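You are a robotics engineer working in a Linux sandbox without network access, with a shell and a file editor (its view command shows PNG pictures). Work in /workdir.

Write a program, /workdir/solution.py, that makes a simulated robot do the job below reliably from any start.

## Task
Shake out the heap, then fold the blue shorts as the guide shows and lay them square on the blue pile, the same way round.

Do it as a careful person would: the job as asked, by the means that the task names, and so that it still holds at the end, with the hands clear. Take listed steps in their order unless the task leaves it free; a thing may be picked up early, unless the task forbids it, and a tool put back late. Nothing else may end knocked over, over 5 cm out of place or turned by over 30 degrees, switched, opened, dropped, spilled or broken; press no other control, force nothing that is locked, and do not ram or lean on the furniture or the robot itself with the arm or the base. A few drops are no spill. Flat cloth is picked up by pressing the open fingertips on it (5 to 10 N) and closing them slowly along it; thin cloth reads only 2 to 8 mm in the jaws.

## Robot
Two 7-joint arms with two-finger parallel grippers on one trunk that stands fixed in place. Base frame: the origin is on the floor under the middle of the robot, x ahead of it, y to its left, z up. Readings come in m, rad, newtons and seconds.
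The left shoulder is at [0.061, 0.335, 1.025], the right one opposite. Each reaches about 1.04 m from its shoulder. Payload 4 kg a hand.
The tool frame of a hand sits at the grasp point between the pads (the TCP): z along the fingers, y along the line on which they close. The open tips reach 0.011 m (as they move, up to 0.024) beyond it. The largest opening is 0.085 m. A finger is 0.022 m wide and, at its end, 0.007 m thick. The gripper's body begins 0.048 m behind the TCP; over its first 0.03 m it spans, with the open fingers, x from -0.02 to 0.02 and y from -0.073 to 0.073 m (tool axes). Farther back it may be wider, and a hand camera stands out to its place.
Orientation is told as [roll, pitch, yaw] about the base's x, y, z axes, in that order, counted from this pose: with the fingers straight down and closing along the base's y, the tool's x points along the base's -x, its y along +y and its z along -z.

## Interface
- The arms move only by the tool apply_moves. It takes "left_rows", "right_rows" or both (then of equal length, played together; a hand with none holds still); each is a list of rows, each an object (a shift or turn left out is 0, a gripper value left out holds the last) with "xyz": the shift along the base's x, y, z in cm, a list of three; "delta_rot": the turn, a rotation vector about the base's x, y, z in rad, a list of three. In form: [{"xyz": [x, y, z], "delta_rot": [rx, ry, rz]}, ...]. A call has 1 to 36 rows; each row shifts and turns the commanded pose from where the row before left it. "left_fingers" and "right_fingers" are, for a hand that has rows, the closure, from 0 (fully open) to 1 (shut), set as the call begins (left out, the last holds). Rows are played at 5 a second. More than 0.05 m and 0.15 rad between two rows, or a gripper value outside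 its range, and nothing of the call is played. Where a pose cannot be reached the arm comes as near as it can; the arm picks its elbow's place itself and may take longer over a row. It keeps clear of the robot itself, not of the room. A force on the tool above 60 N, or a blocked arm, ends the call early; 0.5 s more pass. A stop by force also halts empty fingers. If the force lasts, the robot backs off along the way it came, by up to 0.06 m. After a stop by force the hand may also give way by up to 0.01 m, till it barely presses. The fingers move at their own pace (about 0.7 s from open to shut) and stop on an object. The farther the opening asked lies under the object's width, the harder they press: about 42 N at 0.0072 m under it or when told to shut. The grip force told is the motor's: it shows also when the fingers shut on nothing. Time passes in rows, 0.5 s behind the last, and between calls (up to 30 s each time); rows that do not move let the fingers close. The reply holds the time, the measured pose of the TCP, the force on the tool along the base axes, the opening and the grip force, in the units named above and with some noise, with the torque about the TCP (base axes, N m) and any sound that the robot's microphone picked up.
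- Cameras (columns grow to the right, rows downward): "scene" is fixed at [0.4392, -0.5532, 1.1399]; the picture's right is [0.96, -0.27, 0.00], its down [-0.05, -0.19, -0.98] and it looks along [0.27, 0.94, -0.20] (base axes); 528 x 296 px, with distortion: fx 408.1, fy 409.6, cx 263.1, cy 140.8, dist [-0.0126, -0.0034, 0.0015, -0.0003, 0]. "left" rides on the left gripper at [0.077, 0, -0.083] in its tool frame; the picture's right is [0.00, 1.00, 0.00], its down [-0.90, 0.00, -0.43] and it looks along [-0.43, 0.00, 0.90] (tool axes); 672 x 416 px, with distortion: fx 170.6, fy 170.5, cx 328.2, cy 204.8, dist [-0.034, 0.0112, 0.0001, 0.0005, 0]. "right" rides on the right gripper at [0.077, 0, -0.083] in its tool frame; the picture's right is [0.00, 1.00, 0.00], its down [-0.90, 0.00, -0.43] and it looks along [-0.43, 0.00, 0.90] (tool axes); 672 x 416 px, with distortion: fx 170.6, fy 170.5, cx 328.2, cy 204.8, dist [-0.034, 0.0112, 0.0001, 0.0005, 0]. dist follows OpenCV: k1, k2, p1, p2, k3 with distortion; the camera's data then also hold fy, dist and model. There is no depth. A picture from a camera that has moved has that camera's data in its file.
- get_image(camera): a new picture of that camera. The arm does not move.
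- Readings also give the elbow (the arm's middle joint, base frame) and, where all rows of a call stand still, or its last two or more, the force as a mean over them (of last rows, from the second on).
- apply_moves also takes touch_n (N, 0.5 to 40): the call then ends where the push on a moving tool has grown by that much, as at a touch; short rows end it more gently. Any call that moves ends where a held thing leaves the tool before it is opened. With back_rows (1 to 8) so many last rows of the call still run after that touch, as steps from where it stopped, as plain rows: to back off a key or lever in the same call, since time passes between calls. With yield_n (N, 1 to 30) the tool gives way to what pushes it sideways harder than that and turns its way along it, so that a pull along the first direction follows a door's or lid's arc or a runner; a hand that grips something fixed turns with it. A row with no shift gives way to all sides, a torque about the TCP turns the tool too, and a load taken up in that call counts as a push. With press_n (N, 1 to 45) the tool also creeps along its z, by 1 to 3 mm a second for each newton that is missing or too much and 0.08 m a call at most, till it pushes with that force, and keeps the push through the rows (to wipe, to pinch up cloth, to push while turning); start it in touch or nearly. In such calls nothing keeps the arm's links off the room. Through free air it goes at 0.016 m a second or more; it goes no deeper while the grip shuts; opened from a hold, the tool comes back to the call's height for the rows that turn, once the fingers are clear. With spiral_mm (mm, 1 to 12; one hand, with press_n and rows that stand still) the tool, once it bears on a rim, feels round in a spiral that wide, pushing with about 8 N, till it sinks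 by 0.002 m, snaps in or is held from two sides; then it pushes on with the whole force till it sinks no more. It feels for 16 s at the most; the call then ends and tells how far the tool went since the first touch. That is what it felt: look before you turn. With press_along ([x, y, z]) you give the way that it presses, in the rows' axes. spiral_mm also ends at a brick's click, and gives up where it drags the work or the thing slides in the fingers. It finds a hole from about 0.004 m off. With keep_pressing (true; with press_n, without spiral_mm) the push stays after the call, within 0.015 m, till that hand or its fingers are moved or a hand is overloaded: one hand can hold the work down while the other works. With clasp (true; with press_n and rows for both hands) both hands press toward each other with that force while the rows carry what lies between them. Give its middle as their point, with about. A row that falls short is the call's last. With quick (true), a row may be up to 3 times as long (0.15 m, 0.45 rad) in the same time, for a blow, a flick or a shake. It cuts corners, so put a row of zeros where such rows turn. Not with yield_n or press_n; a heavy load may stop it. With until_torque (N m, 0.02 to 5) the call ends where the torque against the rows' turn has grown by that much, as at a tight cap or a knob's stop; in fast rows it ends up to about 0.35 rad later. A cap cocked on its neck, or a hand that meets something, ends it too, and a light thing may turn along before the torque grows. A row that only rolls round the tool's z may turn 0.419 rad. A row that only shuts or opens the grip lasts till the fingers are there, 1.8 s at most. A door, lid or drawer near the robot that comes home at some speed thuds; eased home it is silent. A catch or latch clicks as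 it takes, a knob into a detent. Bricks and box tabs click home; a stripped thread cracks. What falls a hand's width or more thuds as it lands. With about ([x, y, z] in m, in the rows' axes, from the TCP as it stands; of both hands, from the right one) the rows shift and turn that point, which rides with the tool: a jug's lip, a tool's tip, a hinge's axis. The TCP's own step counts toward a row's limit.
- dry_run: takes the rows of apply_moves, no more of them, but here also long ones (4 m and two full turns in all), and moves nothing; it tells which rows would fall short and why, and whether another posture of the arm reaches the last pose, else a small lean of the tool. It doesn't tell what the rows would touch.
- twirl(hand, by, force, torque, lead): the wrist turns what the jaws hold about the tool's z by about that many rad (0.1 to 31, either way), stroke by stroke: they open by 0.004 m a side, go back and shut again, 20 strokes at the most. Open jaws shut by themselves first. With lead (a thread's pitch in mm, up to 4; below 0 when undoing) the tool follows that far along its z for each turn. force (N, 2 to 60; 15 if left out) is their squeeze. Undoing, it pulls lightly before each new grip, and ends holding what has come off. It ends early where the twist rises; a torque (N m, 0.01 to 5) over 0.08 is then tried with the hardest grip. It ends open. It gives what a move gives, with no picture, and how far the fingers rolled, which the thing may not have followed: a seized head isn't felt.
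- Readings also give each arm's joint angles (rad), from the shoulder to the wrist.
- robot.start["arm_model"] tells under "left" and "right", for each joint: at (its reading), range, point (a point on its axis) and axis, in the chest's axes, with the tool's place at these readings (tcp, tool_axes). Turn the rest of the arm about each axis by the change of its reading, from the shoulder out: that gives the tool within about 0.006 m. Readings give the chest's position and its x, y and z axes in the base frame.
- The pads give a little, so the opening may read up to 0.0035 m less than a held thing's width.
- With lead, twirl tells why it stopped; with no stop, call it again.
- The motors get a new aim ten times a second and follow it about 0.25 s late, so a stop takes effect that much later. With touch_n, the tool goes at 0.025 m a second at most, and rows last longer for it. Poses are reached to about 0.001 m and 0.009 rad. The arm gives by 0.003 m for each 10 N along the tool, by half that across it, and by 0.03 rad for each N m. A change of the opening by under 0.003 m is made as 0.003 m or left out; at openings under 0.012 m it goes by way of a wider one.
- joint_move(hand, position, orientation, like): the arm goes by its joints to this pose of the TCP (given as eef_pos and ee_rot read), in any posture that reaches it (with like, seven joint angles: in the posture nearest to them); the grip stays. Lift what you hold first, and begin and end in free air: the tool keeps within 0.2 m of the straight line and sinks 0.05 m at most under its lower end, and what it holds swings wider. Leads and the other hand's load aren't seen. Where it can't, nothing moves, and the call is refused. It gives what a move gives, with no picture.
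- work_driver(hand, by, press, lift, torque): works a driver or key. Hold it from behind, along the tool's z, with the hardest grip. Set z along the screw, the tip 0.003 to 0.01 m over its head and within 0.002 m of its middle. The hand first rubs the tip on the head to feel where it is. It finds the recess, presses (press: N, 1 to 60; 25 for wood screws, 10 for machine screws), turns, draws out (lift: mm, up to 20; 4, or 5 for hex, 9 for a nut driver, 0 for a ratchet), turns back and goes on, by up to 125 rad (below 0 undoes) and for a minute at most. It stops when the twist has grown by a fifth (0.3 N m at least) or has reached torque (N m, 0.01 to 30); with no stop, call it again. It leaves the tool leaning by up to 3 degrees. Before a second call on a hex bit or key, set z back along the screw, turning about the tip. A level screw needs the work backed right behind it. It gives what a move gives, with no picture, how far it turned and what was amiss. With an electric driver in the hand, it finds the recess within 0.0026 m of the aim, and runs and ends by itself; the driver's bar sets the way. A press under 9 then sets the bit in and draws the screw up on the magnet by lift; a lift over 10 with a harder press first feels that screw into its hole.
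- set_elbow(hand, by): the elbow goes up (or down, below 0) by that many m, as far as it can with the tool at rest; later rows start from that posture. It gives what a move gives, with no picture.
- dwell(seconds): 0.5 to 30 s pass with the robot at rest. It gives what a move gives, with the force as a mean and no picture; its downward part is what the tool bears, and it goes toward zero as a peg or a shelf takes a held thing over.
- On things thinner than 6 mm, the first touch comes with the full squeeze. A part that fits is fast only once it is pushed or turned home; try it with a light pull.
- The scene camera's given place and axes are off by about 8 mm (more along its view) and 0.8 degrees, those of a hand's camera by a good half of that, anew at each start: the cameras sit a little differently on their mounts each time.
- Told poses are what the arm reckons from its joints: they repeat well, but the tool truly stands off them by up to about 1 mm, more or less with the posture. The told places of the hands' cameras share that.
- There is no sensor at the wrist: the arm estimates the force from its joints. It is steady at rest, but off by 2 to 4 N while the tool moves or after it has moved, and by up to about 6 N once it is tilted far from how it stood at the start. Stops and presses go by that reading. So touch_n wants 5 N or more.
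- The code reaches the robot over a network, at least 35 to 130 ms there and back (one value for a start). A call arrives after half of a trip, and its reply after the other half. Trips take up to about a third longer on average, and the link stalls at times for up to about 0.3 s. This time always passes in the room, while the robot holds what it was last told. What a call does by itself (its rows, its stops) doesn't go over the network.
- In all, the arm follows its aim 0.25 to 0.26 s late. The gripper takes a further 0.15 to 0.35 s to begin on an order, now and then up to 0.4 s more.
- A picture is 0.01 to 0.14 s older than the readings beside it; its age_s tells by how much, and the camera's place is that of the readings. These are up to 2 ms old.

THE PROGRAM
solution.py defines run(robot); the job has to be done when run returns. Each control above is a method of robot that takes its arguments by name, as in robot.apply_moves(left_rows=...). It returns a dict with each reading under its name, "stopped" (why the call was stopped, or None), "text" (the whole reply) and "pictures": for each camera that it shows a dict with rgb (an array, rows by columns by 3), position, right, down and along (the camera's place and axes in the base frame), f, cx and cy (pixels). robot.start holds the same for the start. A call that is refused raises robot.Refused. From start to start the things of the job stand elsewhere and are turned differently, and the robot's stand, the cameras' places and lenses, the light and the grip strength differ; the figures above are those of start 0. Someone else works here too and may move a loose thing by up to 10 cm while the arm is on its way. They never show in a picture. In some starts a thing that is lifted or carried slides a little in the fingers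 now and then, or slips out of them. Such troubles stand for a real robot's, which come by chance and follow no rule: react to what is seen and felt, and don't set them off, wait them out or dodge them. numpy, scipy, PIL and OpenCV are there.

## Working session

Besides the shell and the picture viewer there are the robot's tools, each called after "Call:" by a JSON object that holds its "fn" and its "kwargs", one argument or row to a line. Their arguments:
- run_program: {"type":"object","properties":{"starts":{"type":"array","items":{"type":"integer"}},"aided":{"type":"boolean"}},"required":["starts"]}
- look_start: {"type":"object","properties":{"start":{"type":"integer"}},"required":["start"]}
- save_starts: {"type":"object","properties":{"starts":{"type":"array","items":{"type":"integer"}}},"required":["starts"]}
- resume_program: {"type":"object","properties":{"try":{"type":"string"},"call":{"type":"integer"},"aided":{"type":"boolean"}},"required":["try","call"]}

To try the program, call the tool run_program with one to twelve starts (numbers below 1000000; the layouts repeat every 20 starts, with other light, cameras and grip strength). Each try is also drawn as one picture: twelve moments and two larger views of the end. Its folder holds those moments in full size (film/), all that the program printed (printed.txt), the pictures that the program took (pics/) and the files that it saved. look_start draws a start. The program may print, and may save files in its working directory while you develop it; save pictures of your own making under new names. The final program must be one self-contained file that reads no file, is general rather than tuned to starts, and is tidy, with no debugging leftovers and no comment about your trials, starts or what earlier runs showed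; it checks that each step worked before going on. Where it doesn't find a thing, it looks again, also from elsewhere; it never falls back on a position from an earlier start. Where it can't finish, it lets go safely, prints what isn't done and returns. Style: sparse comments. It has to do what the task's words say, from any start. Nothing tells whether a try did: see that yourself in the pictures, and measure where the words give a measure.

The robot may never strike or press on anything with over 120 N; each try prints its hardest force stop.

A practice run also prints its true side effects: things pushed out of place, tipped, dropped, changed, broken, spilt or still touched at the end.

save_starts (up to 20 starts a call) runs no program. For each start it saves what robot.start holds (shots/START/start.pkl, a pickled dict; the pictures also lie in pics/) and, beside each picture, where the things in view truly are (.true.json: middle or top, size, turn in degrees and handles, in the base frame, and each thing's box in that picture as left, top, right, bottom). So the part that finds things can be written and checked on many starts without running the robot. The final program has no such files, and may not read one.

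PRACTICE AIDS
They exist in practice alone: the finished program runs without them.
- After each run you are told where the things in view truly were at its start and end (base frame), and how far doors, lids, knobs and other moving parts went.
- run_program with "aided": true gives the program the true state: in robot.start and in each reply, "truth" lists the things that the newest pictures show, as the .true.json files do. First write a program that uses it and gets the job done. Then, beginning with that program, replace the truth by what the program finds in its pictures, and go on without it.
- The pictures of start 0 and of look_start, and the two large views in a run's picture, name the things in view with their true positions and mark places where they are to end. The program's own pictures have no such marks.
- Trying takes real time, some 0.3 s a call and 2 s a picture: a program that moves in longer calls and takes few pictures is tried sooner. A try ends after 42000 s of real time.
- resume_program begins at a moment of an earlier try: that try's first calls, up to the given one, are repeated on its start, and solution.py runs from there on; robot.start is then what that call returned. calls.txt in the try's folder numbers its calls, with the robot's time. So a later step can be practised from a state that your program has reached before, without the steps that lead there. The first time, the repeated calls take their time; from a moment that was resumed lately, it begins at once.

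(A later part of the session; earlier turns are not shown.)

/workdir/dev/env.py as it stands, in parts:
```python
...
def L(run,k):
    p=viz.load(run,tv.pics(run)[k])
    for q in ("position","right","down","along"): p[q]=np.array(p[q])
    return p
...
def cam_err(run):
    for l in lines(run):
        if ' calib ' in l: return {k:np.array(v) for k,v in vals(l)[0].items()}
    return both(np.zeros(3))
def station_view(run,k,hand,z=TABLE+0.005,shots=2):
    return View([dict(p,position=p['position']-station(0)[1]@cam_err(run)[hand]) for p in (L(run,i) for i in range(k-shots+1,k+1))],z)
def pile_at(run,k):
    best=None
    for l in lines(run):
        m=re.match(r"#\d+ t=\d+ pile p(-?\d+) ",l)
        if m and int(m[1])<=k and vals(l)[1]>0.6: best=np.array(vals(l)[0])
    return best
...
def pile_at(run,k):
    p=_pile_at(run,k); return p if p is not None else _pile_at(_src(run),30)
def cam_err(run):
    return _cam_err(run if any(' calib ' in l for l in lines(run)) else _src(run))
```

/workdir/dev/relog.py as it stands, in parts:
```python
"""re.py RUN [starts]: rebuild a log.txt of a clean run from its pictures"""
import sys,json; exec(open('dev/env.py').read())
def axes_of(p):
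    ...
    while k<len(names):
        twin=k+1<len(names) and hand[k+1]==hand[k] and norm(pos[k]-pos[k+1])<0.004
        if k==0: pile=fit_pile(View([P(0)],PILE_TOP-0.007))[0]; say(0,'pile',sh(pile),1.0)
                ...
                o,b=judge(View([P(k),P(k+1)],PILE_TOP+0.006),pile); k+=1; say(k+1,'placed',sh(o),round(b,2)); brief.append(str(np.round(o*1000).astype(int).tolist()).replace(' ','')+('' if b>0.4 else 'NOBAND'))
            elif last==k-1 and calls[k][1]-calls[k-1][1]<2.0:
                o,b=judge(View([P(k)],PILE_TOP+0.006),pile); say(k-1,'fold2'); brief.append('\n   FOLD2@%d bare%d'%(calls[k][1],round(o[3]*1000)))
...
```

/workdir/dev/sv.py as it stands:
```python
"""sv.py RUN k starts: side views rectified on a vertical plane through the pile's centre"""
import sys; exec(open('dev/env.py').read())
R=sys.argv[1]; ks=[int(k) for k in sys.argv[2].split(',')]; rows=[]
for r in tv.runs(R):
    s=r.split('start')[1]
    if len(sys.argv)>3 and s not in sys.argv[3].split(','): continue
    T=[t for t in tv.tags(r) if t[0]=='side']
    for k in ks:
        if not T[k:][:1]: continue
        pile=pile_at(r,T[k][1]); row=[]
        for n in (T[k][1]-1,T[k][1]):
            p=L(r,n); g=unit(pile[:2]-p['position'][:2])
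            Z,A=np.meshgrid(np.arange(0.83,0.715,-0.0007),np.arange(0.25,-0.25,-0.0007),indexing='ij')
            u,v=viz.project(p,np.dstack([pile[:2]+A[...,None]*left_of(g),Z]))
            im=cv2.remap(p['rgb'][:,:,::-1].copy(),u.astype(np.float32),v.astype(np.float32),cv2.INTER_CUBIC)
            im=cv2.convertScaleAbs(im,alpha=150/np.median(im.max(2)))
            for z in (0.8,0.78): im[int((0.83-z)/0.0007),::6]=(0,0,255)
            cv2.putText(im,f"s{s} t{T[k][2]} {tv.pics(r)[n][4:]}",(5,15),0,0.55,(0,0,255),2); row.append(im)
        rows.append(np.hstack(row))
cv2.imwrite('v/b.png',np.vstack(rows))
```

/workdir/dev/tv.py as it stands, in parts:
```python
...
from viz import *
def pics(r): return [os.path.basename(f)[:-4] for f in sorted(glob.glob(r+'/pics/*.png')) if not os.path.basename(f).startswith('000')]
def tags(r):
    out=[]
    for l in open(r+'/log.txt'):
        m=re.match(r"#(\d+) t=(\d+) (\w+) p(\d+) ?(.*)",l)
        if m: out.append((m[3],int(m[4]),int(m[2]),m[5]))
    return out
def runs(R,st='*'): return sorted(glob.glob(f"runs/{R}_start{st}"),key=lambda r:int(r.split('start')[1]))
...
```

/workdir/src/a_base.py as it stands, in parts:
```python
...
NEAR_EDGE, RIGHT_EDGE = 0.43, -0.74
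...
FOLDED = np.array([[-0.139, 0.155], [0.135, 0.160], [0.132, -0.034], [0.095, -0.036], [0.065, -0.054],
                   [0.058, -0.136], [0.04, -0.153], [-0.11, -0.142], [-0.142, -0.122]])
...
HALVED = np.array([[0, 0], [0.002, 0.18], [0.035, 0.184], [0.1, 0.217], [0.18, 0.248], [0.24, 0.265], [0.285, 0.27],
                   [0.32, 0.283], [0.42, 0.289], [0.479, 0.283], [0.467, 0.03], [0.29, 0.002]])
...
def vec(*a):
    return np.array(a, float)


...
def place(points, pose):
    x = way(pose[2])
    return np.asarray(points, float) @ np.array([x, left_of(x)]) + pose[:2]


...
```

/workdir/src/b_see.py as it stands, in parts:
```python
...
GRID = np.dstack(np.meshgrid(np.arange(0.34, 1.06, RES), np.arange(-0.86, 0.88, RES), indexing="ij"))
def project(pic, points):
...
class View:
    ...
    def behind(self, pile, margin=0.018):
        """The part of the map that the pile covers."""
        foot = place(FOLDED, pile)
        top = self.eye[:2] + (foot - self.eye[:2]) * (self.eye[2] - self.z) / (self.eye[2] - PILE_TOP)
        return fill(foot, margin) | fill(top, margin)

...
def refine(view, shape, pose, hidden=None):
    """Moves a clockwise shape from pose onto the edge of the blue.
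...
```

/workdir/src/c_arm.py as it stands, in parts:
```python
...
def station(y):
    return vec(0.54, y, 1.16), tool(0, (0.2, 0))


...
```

```bash
cd /workdir && sed -i 's/hand\[k+1\]==hand\[k\] and norm(pos\[k\]-pos\[k+1\])<0.004/hand[k+1]==hand[k] and calls[k+1][0]==calls[k][0]+1/; s/last==k-1 and calls\[k\]\[1\]-calls\[k-1\]\[1\]<2.0/last==k-1 and calls[k][0]-calls[k-1][0]==1/' dev/relog.py && sed -i "s/for f in sorted(glob.glob(r+'\/pics\/\*.png')) if/for f in sorted(glob.glob(r+'\/pics\/*.png'),key=lambda f:int(os.path.basename(f).split('_')[0])) if/" dev/tv.py && python3 dev/relog.py 050
```

```text
050_start41 t t @117(139) @141(192) c c @186(104) 
   FOLD2@186 bare-11 [-4,8,3,-7] z801/798 z800/798 [-5,10,2,-7] t t t t t t t t @526(111) @557(157) @581(193) @603(190) c c @652(108) 
   FOLD2@652 bare-12 [1,13,-1,-4] z798/796 [1,13,-2,-2]
050_start45 t t @113(142) @135(215) c @171(114) 
   FOLD2@171 bare-12 [7,2,-4,-5] [7,2,-5,-4] [7,2,-5,-4] [8,2,-5,-4] z791/795 [8,3,-4,-3]
050_start46 t t @115(156) @136(195) c c @183(111) 
   FOLD2@183 bare-11 [18,1,2,-10] [15,-1,2,-9] [14,-2,3,-9] [14,-7,3,-6] z808/809 z807/808 [9,-2,5,-5] t t @430(138) @455(193) c c @504(112) t t t @608(151) @640(186) @663(195) c c @711(107) 
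   FOLD2@711 bare-11 [2,-5,3,-6] [1,-1,2,-4] [1,0,1,-3] [1,0,2,-2] z810/811 z808/810 [-4,5,2,-3] t t t @962(89) t t t @1070(128) @1100(98) t t @1173(80) t t t t @1280(138) @1310(173) @1332(196) c c @1383(112) 
   FOLD2@1383 bare-11 [2,-8,4,9] z794/797 [-6,-9,4,9]
050_start48 t t @117(124) @144(119) t t t t t @255(145) @287(173) @313(207) c c @358(109) 
   FOLD2@358 bare-11 [3,0,-1,-9] [3,-2,-1,-9] [3,-2,-1,-7] [3,-2,-1,-7] z791/794 [4,-2,-3,-7]
050_start50 t @75(11) t t t @155(106) @178(43) t t t t @283(185) @310(198) c c @360(109) 
   FOLD2@360 bare-8 [19,-6,7,-8] [19,-6,7,-6] [19,-6,7,-5] [19,-7,6,-4] z808/807 z807/805 [20,-5,5,-4] t t t @612(148) @635(198) c c @685(114) 
   FOLD2@686 bare-8 [14,-4,4,6] z797/797 [12,-4,4,6]
050_start51 t t @113(148) @138(194) c c @183(112) 
   FOLD2@183 bare-14 [7,12,-8,0] z800/800 z799/799 [6,12,-6,0] t t t @408(133) @438(158) @467(140) t t t @574(159) @597(196) c c @642(110) 
   FOLD2@642 bare-14 [-1,2,0,-7] [-1,2,-1,-8] [-1,2,-1,-6] [-1,2,-1,-6] z799/798 z795/792 [1,2,-2,-4]
050_start54 t t @114(129) @141(170) @166(207) c c @211(106) 
   FOLD2@211 bare-12 [-3,-8,-1,-4] [-3,-8,-1,-4] [-3,-8,-1,-4] [-1,-8,-1,-4] z800/796 z800/794 [-2,-6,-2,-4]
050_start55 t t @113(146) @137(206) c c @183(110) 
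   FOLD2@183 bare-9 [7,7,3,0] z798/796 [6,9,1,2]
050_start58 t t @109(150) @133(196) c c @177(109) 
   FOLD2@177 bare-15 [-8,-6,-1,-8] [-8,-6,0,-8] [-8,-6,-1,-7] [-8,-6,-1,-7] z793/793 [-10,-4,-1,-10] t t @367(132) @391(198) c c @438(106) 
   FOLD2@438 bare-15 [21,10,-1,-15] [21,10,-3,-15] [22,8,-3,-14] [22,8,-3,-14] z802/800 z802/800 [15,8,-2,-14] t t t @696(136) @727(146) @756(134) t t t t @861(140) t t t @939(141) @970(170) @992(199) c c @1038(107) 
   FOLD2@1038 bare-15 [32,14,-3,-15] t t @1149(174) @1171(198) c c @1212(105) 
   FOLD2@1212 bare-15 [-8,-6,-2,-15] [-8,-6,-1,-15] [-8,-6,-1,-11] [-8,-6,-3,-8] z795/795 [-9,-6,-2,-9] t t @1403(130) @1426(196) c c @1472(110) 
   FOLD2@1472 bare-16 [2,-2,-3,-12] [2,-4,-3,-11] [2,-6,-3,-10] [1,-8,-3,-10] z793/792 [-2,-8,-3,-9] t t t @1690(140) @1721(172) @1743(201) c c @1790(107) 
   FOLD2@1790 bare-16 [-1,-8,-1,-14] [-3,-8,-1,-14] [-3,-9,-1,-14] [-3,-9,-1,-14] z793/793 [-3,-7,-2,-14]
050_start59 t t @122(147) @147(205) c c @191(106) 
   FOLD2@191 bare-11 [2,5,2,-12] [2,5,2,-10] [3,4,2,-8] [2,3,1,-8] z794/790 [5,4,1,-8]
050_start60 t t @112(155) @136(184) c c @183(111) 
   FOLD2@183 bare-11 [0,-5,7,11] z802/800 z802/800 [-2,-4,8,12] t t t @417(111) @446(141) @474(139) t t t @581(174) @605(185) c c @652(107) 
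   FOLD2@652 bare-12 [5,1,-1,-13] [5,1,-1,-13] [6,1,-2,-5] [5,1,-2,-4] z802/801 z803/801 [6,3,-5,-4] t t t @924(136) @948(183) c c @999(110) 
   FOLD2@999 bare-12 [7,-8,1,-3] [7,-7,0,-2] z794/794 [7,-4,1,-2]
050_start62 t t @111(123) @135(211) @156(212) c c @203(109) 
   FOLD2@203 bare-13 [5,-8,-1,-13] [5,-9,-1,-13] [4,-9,-1,-13] [5,-10,-2,-12] z795/793 [6,-10,-3,-13] t t @393(181) @417(214) c c @464(107) t t t t t t @575(172) @598(213) c c @644(126) t t t @749(133) @779(165) @802(217) c c c @856(108) 
   FOLD2@856 bare-13 [0,-7,-1,-5] [0,-7,-1,-5] [0,-7,-1,-4] [0,-7,-1,-4] z793/793 [0,-7,-1,-4] t t @1054(153) @1081(218) c c @1130(109) 
   FOLD2@1130 bare-13 [2,-10,-1,-8] [1,-9,0,-8] [1,-10,0,-7] [1,-10,0,-5] z797/795 [-1,-9,0,-5] t t @1315(77) @1341(87) @1363(100) t t t t @1489(168) @1510(212) c c @1556(109) 
   FOLD2@1556 bare-13 [-3,-11,0,-9] [-4,-11,0,-6] [-4,-11,0,-6] [-3,-10,0,-6] z795/794 [-3,-10,-1,-7] t t @1752(153) @1774(214) c c @1825(109) 
   FOLD2@1825 bare-13 [0,-10,1,-7] [1,-11,1,-6] [0,-10,1,-7] [0,-10,1,-7] z795/793 [0,-10,1,-6]
```

```bash
cd /workdir && cat > dev/ev2.py <<'EOF'
"""ev2.py RUN starts [first|last] [cols]: per attempt, halved view + packet view"""
import sys; exec(open('dev/env.py').read())
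ims=[]; res=0.0016; mode=sys.argv[3] if len(sys.argv)>3 else 'last'
def draw(r,n,hand,pose,xs,ys,z,shape,txt):
    p=L(r,n); p['position']=p['position']-station(0)[1]@cam_err(r)[hand]
    X,Y=np.meshgrid(xs[0]-np.arange(int(xs[1]/res))*res,ys[0]-np.arange(int(ys[1]/res))*res,indexing='ij')
    u,v=viz.project(p,np.dstack([place(np.dstack([X,Y]),pose),np.full(X.shape,z)]))
    im=cv2.remap(p['rgb'][:,:,::-1].copy(),u.astype(np.float32),v.astype(np.float32),cv2.INTER_CUBIC)
    m=np.median(im[80:150,80:150].mean(2)); im=np.clip((im.astype(float)/m-1)*230+130,0,255).astype(np.uint8)
    cv2.polylines(im,[np.round(np.column_stack([ys[0]-shape[:,1],xs[0]-shape[:,0]])/res).astype(np.int32)],True,(0,0,255),1)
    cv2.putText(im,txt,(5,15),0,0.5,(0,0,255),2); return im
for r in tv.runs(sys.argv[1]):
    s=r.split('start')[1]
    if sys.argv[2]!='*' and s not in sys.argv[2].split(','): continue
    T=tv.tags(r); F=[i for i,t in enumerate(T) if t[0]=='fold2']+[len(T)]
    for a,b in zip(F,F[1:]):
        PL=[t for t in T[a:b] if t[0]=='placed']
        if not PL or (mode=='final' and b!=len(T)): continue
        k=T[a][1]; pile=pile_at(r,k); v=station_view(r,k,'right')
        held=vec(0.594,min(place(FOLDED,pile)[:,1].min()-0.055,-0.15)+0.027,4.142)
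        pose=refine(v,HALVED,held,v.behind(pile,0.005)|(GRID[...,0]<NEAR_EDGE-0.02)|(GRID[...,1]<RIGHT_EDGE-0.03))[0]
        t=PL[0 if mode=='first' else -1]
        A=draw(r,k,'right',vec(*pose[:2],pose[2]+np.pi/2),(0.33,0.37),(0.03,0.54),0.74,np.column_stack([HALVED[:,1],-HALVED[:,0]]),f"s{s} t{T[a][2]}")
        B=draw(r,t[1]-1,'left',pile,(0.19,0.37),(0.2,0.4),0.775,FOLDED,f"s{s}")
        ims.append(B if mode=='final' else np.hstack([A,B]))
c=min(int(sys.argv[4]) if len(sys.argv)>4 else 3,len(ims))
while len(ims)%c: ims.append(ims[0]*0)
cv2.imwrite('v/b.png',np.vstack([np.hstack(ims[i:i+c]) for i in range(0,len(ims),c)]))
EOF
python3 dev/ev2.py 050 58,62,55
```

```text
(no output)
```

View /workdir/v/b.png

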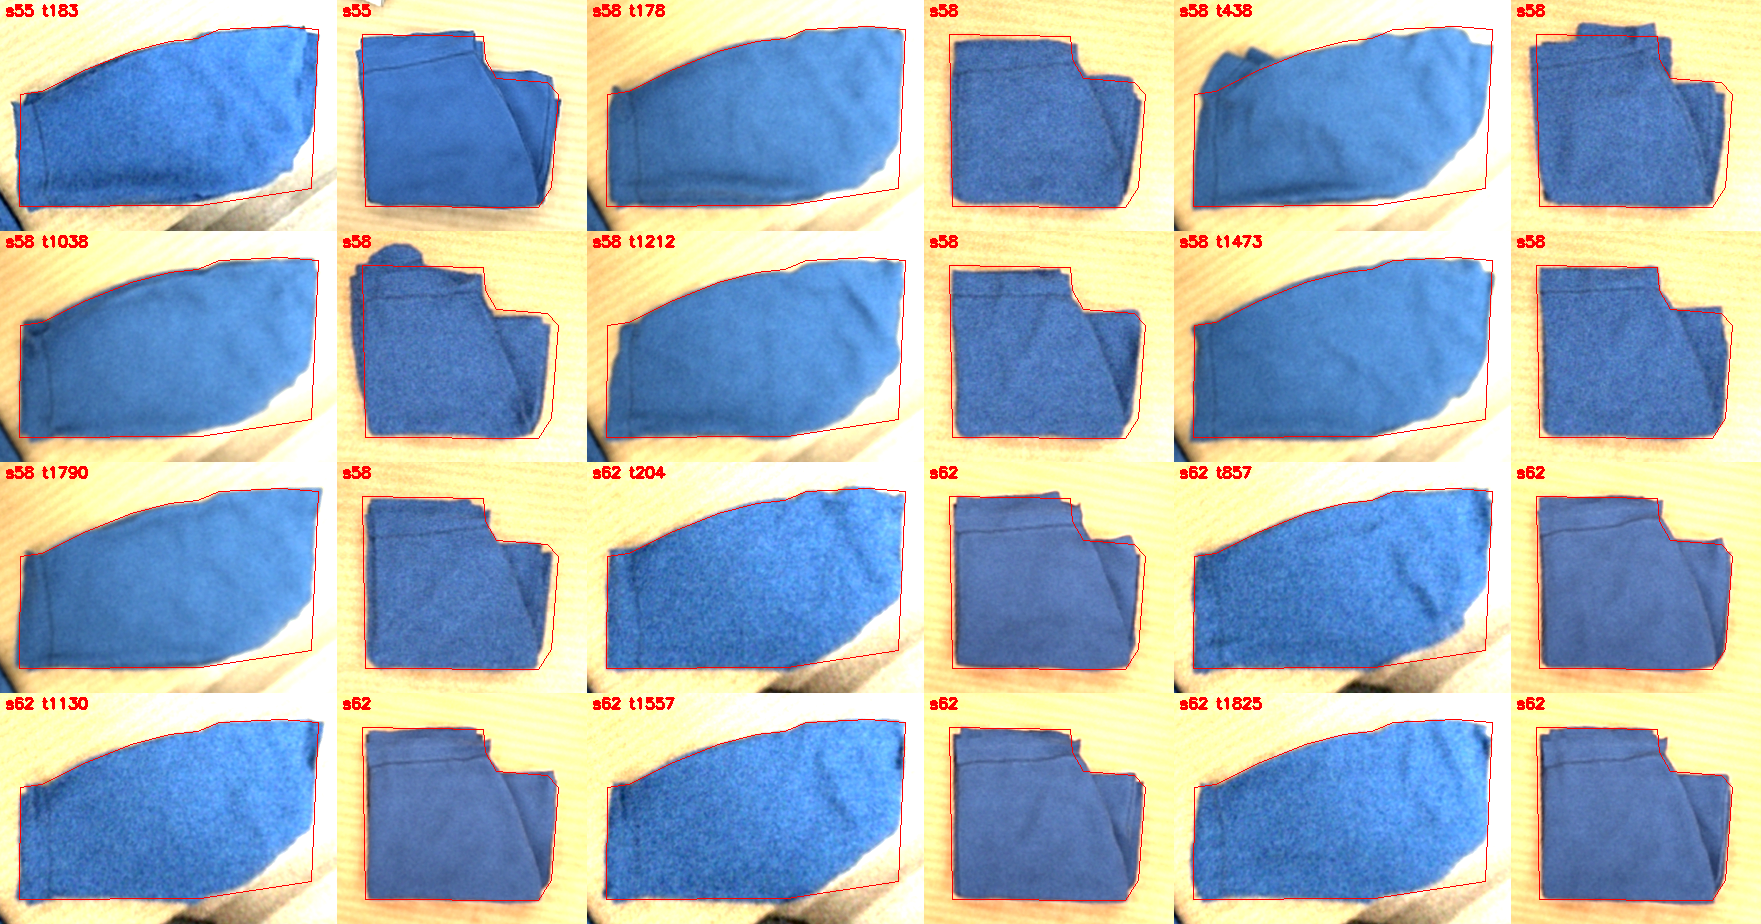

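```bash
cd /workdir && python3 dev/sv.py 050 1 41,46,50,51,60 && cp v/b.png v/c.png && python3 dev/sv.py 050 3 46,60 && python3 -c "
import cv2,numpy as np
cv2.imwrite('v/c.png',cv2.resize(np.vstack([cv2.imread('v/c.png'),cv2.imread('v/b.png')]),None,fx=0.8,fy=0.8))" && python3 dev/ev2.py 050 41,46,50,51,60
```

```text
(no output)
```

View /workdir/v/b.png

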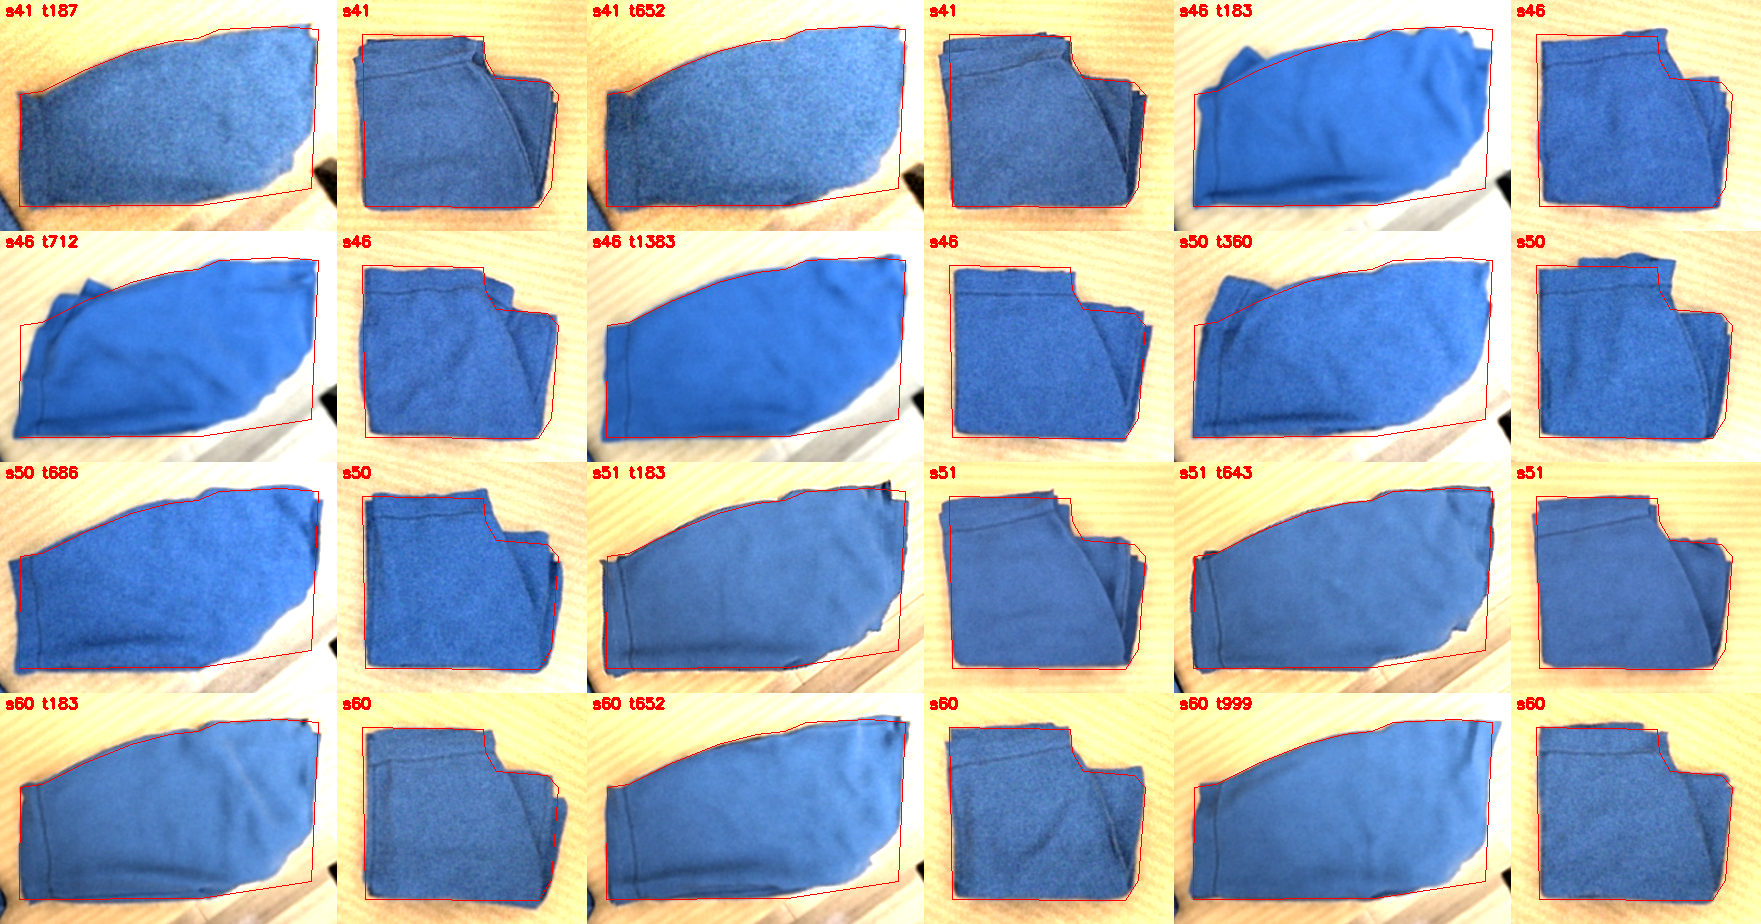

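View /workdir/v/c.png

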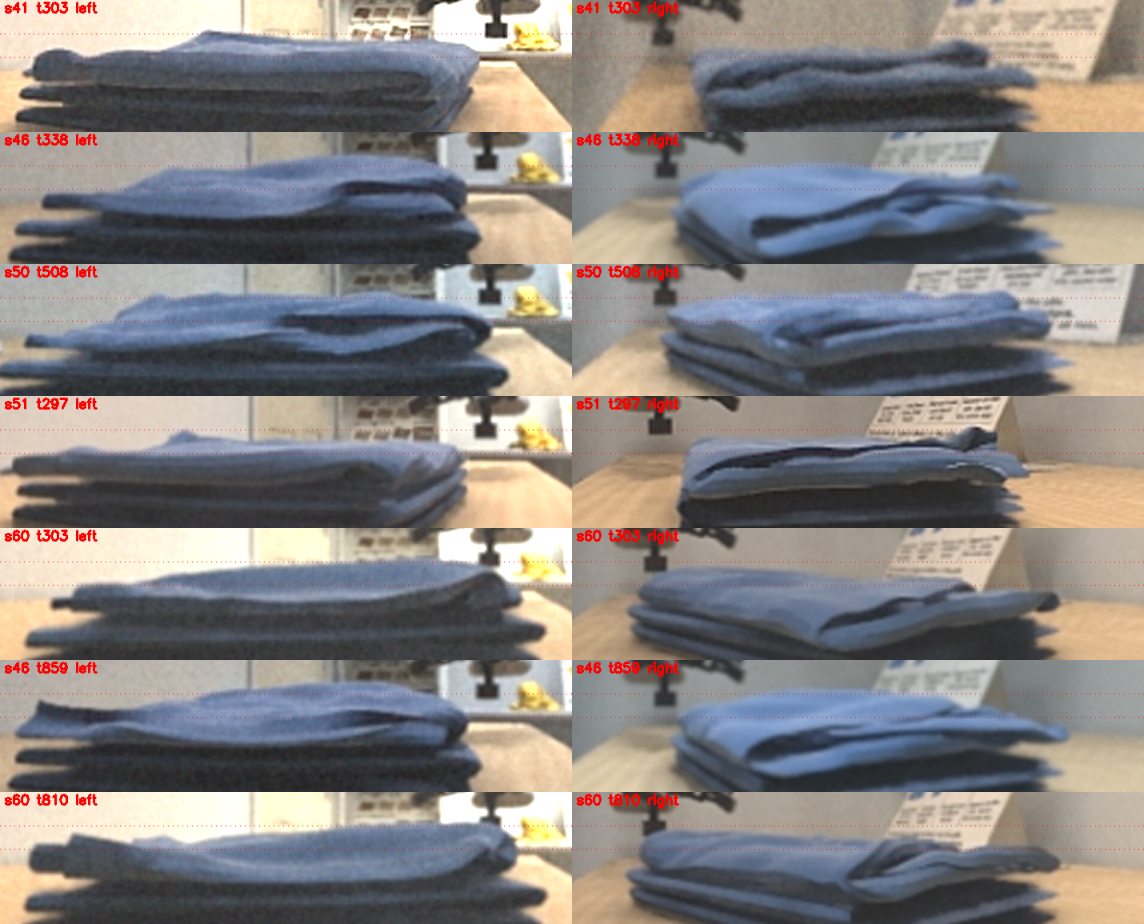

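```bash
cd /workdir && ls && wc -l src/* solution.py && cat src/a_base.py src/b_see.py
```

```text
dev
pics
runs
shots
solution.py
src
src_011
src_019
src_022
src_027
src_030
src_033
src_048
src_050
start0
v
    80 src/a_base.py
   254 src/b_see.py
   225 src/c_arm.py
   412 src/d_job.py
    14 src/e_run.py
    67 src/y_dbg.py
    18 src/z_cal.py
    48 src/z_dry.py
    24 src/z_exp.py
    63 src/z_pin.py
    31 src/z_reach.py
    21 src/z_res.py
   962 solution.py
  2219 total
"""Shakes out a heap of shorts, folds them as the guide shows and lays them on their pile."""
import re
from contextlib import suppress
from functools import partial
from itertools import cycle

import cv2
import numpy as np
from scipy.ndimage import binary_closing, gaussian_filter1d, label, map_coordinates, maximum_filter1d, median_filter
from scipy.spatial.transform import Rotation

HANDS = ("left", "right")
OTHER = {"left": "right", "right": "left"}
SIDE = {"left": 1.0, "right": -1.0}
TABLE, PILE_TOP = 0.735, 0.767
FLAT = PILE_TOP + 0.0308
NEAR_EDGE, RIGHT_EDGE = 0.43, -0.74
OPENING = 0.085
MOST_SECONDS, MOST_TROUBLES = 2300, 25

# A folded pair seen from above: x toward the waistband, y toward the centre seam.
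FOLD_X, BAND_X = -0.139, 0.134
FOLDED = np.array([[-0.139, 0.155], [0.135, 0.160], [0.132, -0.034], [0.095, -0.036], [0.065, -0.054],
                   [0.058, -0.136], [0.04, -0.153], [-0.11, -0.142], [-0.142, -0.122]])
LEFT, RIGHT = 1, 3
# Patting from the fold toward the waistband drives the bulges out: (x, the left hand's y, the right hand's y).
PATS = [(x, 0.05, -0.12) for x in np.linspace(-0.122, 0.038, 5)]
PATS += zip(np.linspace(-0.122, 0.118, 7), [0.129] * 7, (-0.112, -0.103, -0.09, -0.075, -0.058, -0.04, -0.024))
# Leg on leg: x from the waistband toward the hems, y from the centre seam toward the side.
HALVED = np.array([[0, 0], [0.002, 0.18], [0.035, 0.184], [0.1, 0.217], [0.18, 0.248], [0.24, 0.265], [0.285, 0.27],
                   [0.32, 0.283], [0.42, 0.289], [0.479, 0.283], [0.467, 0.03], [0.29, 0.002]])
BAND_WIDTH = 0.038
SECOND_FOLD = np.array([0.266, 0, np.pi / 2 - 0.05])


class Trouble(Exception):
    """A step did not work."""


def vec(*a):
    return np.array(a, float)


def norm(v):
    return np.linalg.norm(v, axis=-1)


def unit(v):
    return np.asarray(v, float) / (norm(v)[..., None] + 1e-12)


def way(angle):
    return np.stack([np.cos(angle), np.sin(angle)], -1)


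def heading(v):
    return float(np.arctan2(v[1], v[0]))


def left_of(v):
    return np.stack([-v[..., 1], v[..., 0]], -1)


def wrap(angle):
    return (angle + np.pi) % (2 * np.pi) - np.pi


def at(xy, z):
    return vec(xy[0], xy[1], z)


def place(points, pose):
    x = way(pose[2])
    return np.asarray(points, float) @ np.array([x, left_of(x)]) + pose[:2]


def local(points, pose):
    x = way(pose[2])
    return (np.asarray(points, float) - pose[:2]) @ np.array([x, left_of(x)]).T



# ---------------------------------------------------------------- seeing

RES = 0.002
GRID = np.dstack(np.meshgrid(np.arange(0.34, 1.06, RES), np.arange(-0.86, 0.88, RES), indexing="ij"))


def project(pic, points):
    d = points - pic["position"]
    depth = d @ pic["along"]
    x, y = (d @ pic[k] / np.maximum(depth, 1e-3) for k in ("right", "down"))
    k1, k2, p1, p2, k3 = pic["dist"]
    r2 = np.minimum(x * x + y * y, 20)
    gain = 1 + k1 * r2 + k2 * r2 ** 2 + k3 * r2 ** 3
    u = pic["f"] * (x * gain + 2 * p1 * x * y + p2 * (r2 + 2 * x * x)) + pic["cx"]
    v = pic["fy"] * (y * gain + p1 * (r2 + 2 * y * y) + 2 * p2 * x * y) + pic["cy"]
    hidden = (depth < 0.01) | (r2 > 7)
    return (np.where(hidden, -1e3, c).astype(np.float32) for c in (u, v))


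def tint(rgb):
    red, _, blue = cv2.split(rgb)
    return (blue - red) / (blue + red + 15)


def sample(image, points):
    cells = (np.asarray(points) - GRID[0, 0]) / RES
    return map_coordinates(image.astype(np.float32, copy=False), np.moveaxis(cells, -1, 0), order=1)


def disc(radius):
    n = 2 * round(radius / RES) + 1
    return cv2.getStructuringElement(cv2.MORPH_ELLIPSE, (n, n))


def fill(polygon, margin=0.0):
    mask = np.zeros(GRID.shape[:2], np.uint8)
    cv2.fillPoly(mask, [np.round((polygon - GRID[0, 0])[:, ::-1] / RES * 16).astype(np.int32)], 1, shift=4)
    return cv2.dilate(mask, disc(margin)) > 0


def area(mask):
    return np.count_nonzero(mask) * RES ** 2


def largest(mask):
    mask = cv2.morphologyEx(mask.astype(np.uint8), cv2.MORPH_OPEN, disc(0.004))
    n, labels, stats, _ = cv2.connectedComponentsWithStats(mask)
    return labels == (1 + stats[1:, 4].argmax() if n > 1 else -1)


def outline(mask):
    """The edge of a mask, counter-clockwise, a point every RES."""
    contour = max(cv2.findContours(mask.astype(np.uint8), cv2.RETR_EXTERNAL, cv2.CHAIN_APPROX_NONE)[0], key=len)
    edge = gaussian_filter1d(contour[:, 0, ::-1] * RES + GRID[0, 0], 1.0, axis=0, mode="wrap")
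    if (left_of(edge) * np.roll(edge, -1, 0)).sum() < 0:
        edge = edge[::-1]
    run = np.r_[0, np.cumsum(norm(np.diff(edge, axis=0)))]
    return np.column_stack([np.interp(np.arange(0, run[-1], RES), run, c) for c in edge.T])


def inward(mask, tip, radius=0.05):
    points = GRID[mask]
    return unit(points[norm(points - tip) < radius].mean(0) - tip)


def farthest(points, direction):
    reach = points @ direction
    ends = points[reach > reach.max() - 0.003]
    return ends[norm(ends - ends.mean(0)).argmin()]


class View:
    """Pictures from a hand at rest, redrawn as a map of the plane at height z."""

    def __init__(self, pics, z):
        pic = pics[-1]
        u, v = project(pic, np.dstack([GRID, np.full(GRID.shape[:2], z)]))
        rows, columns = pic["rgb"].shape[:2]
        fingers = np.clip(228 + 0.6 * (np.abs(u - pic["cx"]) - 95), 228, rows - 2)
        self.eye, self.z = pic["position"], z
        self.seen = (u > 1) & (u < columns - 2) & (v > 1) & (v < fingers)
        rgb = np.mean([p["rgb"] for p in pics], 0, dtype=np.float32)
        self.blue = (cv2.remap(tint(cv2.GaussianBlur(rgb, (0, 0), 0.9)), u, v, cv2.INTER_LINEAR) > 0.07) & self.seen
        shade = cv2.GaussianBlur(cv2.remap(np.log(rgb.sum(2) + 10), u, v, cv2.INTER_CUBIC), (0, 0), 1.3)
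        inside = cv2.erode(self.blue.astype(np.uint8), disc(0.008))
        self.bends = [cv2.Sobel(shade, -1, dy, 2 - dy, ksize=3) / 4 * inside for dy in range(3)]

    def behind(self, pile, margin=0.018):
        """The part of the map that the pile covers."""
        foot = place(FOLDED, pile)
        top = self.eye[:2] + (foot - self.eye[:2]) * (self.eye[2] - self.z) / (self.eye[2] - PILE_TOP)
        return fill(foot, margin) | fill(top, margin)

    def line(self, points, across):
        """How clearly a dark line passes through the points, square to across; 1 is a stitched seam."""
        xx, xy, yy = (sample(b, points) for b in self.bends)
        a, b = across[..., 0], across[..., 1]
        sharp = xx * a * a + 2 * xy * a * b + yy * b * b
        return np.clip((sharp - np.abs(xx + yy - sharp)) / 0.008, 0, 1)


def shift_between(first, second):
    """How far the cloth in the second view lies from where it lies in the first; both are from one place."""
    common = cv2.erode((first.seen & second.seen).astype(np.uint8), disc(0.03)) * (norm(GRID - first.eye[:2]) < 0.27)
    images = [cv2.GaussianBlur(view.blue.astype(np.float32), (0, 0), 3) for view in (first, second)]
    try:
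        match, warp = cv2.findTransformECC(*images, np.eye(2, 3, dtype=np.float32), cv2.MOTION_TRANSLATION,
                                           (cv2.TERM_CRITERIA_COUNT, 30, 0), common, 1)
    except cv2.error:
        return None
    return warp[::-1, 2] * RES if match > 0.97 else None


def refine(view, shape, pose, hidden=None):
    """Moves a clockwise shape from pose onto the edge of the blue.

    Returns its pose, and how far the blue reaches beyond it at those points along it that are in view."""
    sides = [(a + k * (b - a), left_of(unit(b - a))) for a, b in zip(shape, np.roll(shape, -1, 0))
             for k in np.arange(0.015, norm(b - a) - 0.012, 0.01) / norm(b - a)]
    points, normals = map(np.array, zip(*sides))
    rays = points + np.arange(-0.03, 0.04, 0.001)[:, None, None] * normals
    terms = np.column_stack([normals, (left_of(points) * normals).sum(1), np.ones(len(points))])
    grown = -0.004
    for _ in range(8):
        beyond = sample(view.blue, place(rays, pose)).sum(0) * 0.001 - 0.03
        clear = np.ones(len(points), bool) if hidden is None else ~sample(hidden, place(rays, pose)).any(0)
        weight = clear / (1 + ((beyond - grown) / 0.008) ** 2)
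        x, y, turn, grown = np.linalg.lstsq(terms * weight[:, None], beyond * weight, rcond=None)[0]
        pose = vec(*place([x, y], pose), pose[2] + turn)
    return pose, (beyond - np.clip(grown, -0.012, 0.003))[clear]


def fit_pile(view, near=None):
    """The pose of the pile and the share of its outline that is seen there."""
    score = np.where(view.seen, view.blue * 2.0 - 1, 0).astype(np.float32)[::2, ::2]
    allowed = True if near is None else norm(GRID[::2, ::2] - near[:2]) < 0.14
    best = (-1.0, ())
    for angle in np.arange(-0.8, 0.8, 0.05):
        shape = np.zeros((131, 131), np.uint8)
        corners = place(0.96 * FOLDED, vec(0, 0, angle)) / (2 * RES) + 65
        cv2.fillPoly(shape, [np.round(corners[:, ::-1] * 16).astype(np.int32)], 1, shift=4)
        ring = cv2.dilate(shape, np.ones((9, 9))) - shape
        fit = cv2.filter2D(score, -1, shape.astype(np.float32) - ring, borderType=cv2.BORDER_CONSTANT)
        fit = fit * allowed / (shape.sum() + ring.sum())
        i, j = np.unravel_index(fit.argmax(), fit.shape)
        best = max(best, (fit[i, j], (*GRID[2 * i, 2 * j], angle)))
    pose, beyond = refine(view, FOLDED, np.array(best[1]))
    return pose, np.mean(np.abs(beyond) < 0.007)


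def find_waist(view, mask):
    """Finds the centre seam meeting the waistband's stitching along the near edge of the cloth.

    Returns the waist's pose (its middle, looking down the seam), its left and right corner, and how clear it is."""
    edge = outline(mask)
    n = len(edge)
    normal = left_of(unit(np.roll(edge, -10, 0) - np.roll(edge, 10, 0)))
    depths = np.arange(0.024, 0.057, 0.002)[:, None, None]
    band = view.line(edge + depths * normal, normal).max(0)
    beside = [np.mean([np.roll(band, side * k) for k in range(5, 50)], 0) for side in (1, -1)]
    straight = norm(np.roll(edge, 50, 0) - np.roll(edge, -50, 0)) > 0.16
    slants = np.arange(-0.45, 0.46, 0.03)
    steps = np.arange(0.015, 0.15, 0.004)[:, None, None]
    seams = []
    for slant in slants:
        axis = normal * np.cos(slant) + left_of(normal) * np.sin(slant)
        ray = view.line(edge + BAND_WIDTH * normal + steps * axis, left_of(axis))
        seams.append((ray + maximum_filter1d(ray, 3, axis=1, mode="wrap")).mean(0) / 2 * (axis[:, 0] > 0.82))
    score = np.min([np.max(seams, 0), *beside], 0) * straight
    i = score.argmax()
    angle = heading(normal[i]) + slants[np.argmax(seams, 0)[i]]
    middle = edge[i] + BAND_WIDTH * (normal[i] - way(angle))
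    bulge = ((np.roll(edge, -12, 0) + np.roll(edge, 12, 0) - 2 * edge) * normal).sum(1)
    arcs = np.arange(50, 115)
    corners = []
    for side in (-1, 1):
        where = (i + side * arcs) % n
        corners.append(edge[where[np.argmax(bulge[where] - 0.1 * np.abs(arcs * RES - 0.18))]])
    return vec(*middle, wrap(angle)), np.array(corners), score[i]


def find_band(view, mask):
    """The left and right end of the longest stretch of waistband along the near edge, if it gives both hands a hold."""
    edge = outline(mask)
    edge = np.roll(edge, -edge[:, 0].argmax(), 0)
    normal = left_of(unit(np.roll(edge, -10, 0) - np.roll(edge, 10, 0)))
    band = view.line(edge + np.arange(0.026, 0.053, 0.002)[:, None, None] * normal, normal).max(0)
    straight = (normal[:, 0] > 0.6) & (norm(np.roll(normal, 8, 0) - np.roll(normal, -8, 0)) < 0.5)
    runs, _ = label(binary_closing((gaussian_filter1d(band, 4) > 0.55) & straight, iterations=8))
    ends = edge[runs == 1 + np.bincount(runs, minlength=2)[1:].argmax()]
    if len(ends) and norm(ends[0] - ends[-1]) > 0.19:
        return ends[[0, -1]] + 0.018 * unit(ends[[0, -1]] - ends[[-1, 0]])
    return None


def gap_at(view, point, across):
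    """The middle and the width of the gap between the legs on the line through point."""
    line = point + np.arange(-0.08, 0.08, 0.001)[:, None] * across
    bare = line[sample(view.blue, line) < 0.5]
    return np.median(bare, 0) if len(bare) else point, len(bare) * 0.001


def find_hems(mask, waist):
    """Each leg's inner and outer hem corner, left leg first; no inner ones unless a gap runs up to the crotch."""
    edge = outline(mask)
    edge = np.roll(edge, -norm(edge - waist[:2]).argmin(), 0)
    along, aside = local(edge, waist).T
    outer = [np.argmax(along + 0.8 * side * aside) for side in (1, -1)]
    between = np.arange(outer[1], outer[0])
    if len(between) < 50:
        return None, edge[outer]
    notch = between[np.argmin(along[between] + (np.abs(aside[between]) > 0.07))]
    if not (0.22 < along[notch] < 0.37 and abs(aside[notch]) < 0.05):
        return None, edge[outer]
    inner = [leg[np.argmax(along[leg] - 0.9 * side * aside[leg])]
             for side, leg in ((1, np.arange(notch, outer[0] + 1)), (-1, np.arange(outer[1], notch + 1)))]
    return edge[inner], edge[outer]


def find_fold(view, held, hidden):
    """The pose of the halved shorts near held and the ends of their second fold, or None unless leg lies on leg."""
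    pose, beyond = refine(view, HALVED, held, hidden)
    line = SECOND_FOLD[:2] + np.arange(-0.04, 0.32, 0.001)[:, None] * way(SECOND_FOLD[2])
    on_cloth = line[sample(view.blue, place(line, pose)) > 0.5]
    if not 248 < len(on_cloth) < 288 or np.mean(np.abs(beyond) < 0.015) < 0.85:
        return None
    return pose, place(on_cloth[[0, -1]], pose)


def judge(view, pile):
    """How far cloth sticks out beyond the pile's far, left, near and right edge, and how clearly a waistband shows on top."""
    edge = local(outline(largest(view.blue & fill(place(FOLDED, pile), 0.2))), pile)
    out = np.r_[edge.max(0) - FOLDED.max(0), FOLDED.min(0) - edge.min(0)]
    run = np.arange(0.02, 0.13, 0.004)
    band = max(view.line(place(np.column_stack([depth + slant * (run - 0.075), run]), pile), way(pile[2] - slant)).mean()
               for depth in BAND_X - BAND_WIDTH + np.arange(-0.026, 0.025, 0.002) for slant in np.arange(-0.24, 0.25, 0.03))
    return out, band


def most_creased(view, near):
    creases = cv2.GaussianBlur(sum(map(np.abs, view.bends)), (0, 0), 14) * (norm(GRID - near) < 0.12)
    return GRID[np.unravel_index(creases.argmax(), creases.shape)]


def skyline(pic, pile):
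    """The height of the blue's upper edge across the pile, in a picture taken from the side."""
    line = pile[:2] + np.arange(-0.2, 0.2, 0.004)[:, None] * left_of(unit(pile[:2] - pic["position"][:2]))
    heights = PILE_TOP + np.arange(0, 0.075, 0.001)
    u, v = project(pic, np.stack(np.broadcast_arrays(*line.T, heights[:, None]), -1))
    blueness = tint(cv2.remap(cv2.GaussianBlur(pic["rgb"].astype(np.float32), (0, 0), 0.6), u, v, cv2.INTER_LINEAR))
    limit = (np.median(blueness[:18, 20:-20]) + np.median(blueness[-20:])) / 2
    return median_filter(heights[np.cumsum(np.where(blueness > limit, 1, -2), 0).argmax(0)], 3)
```

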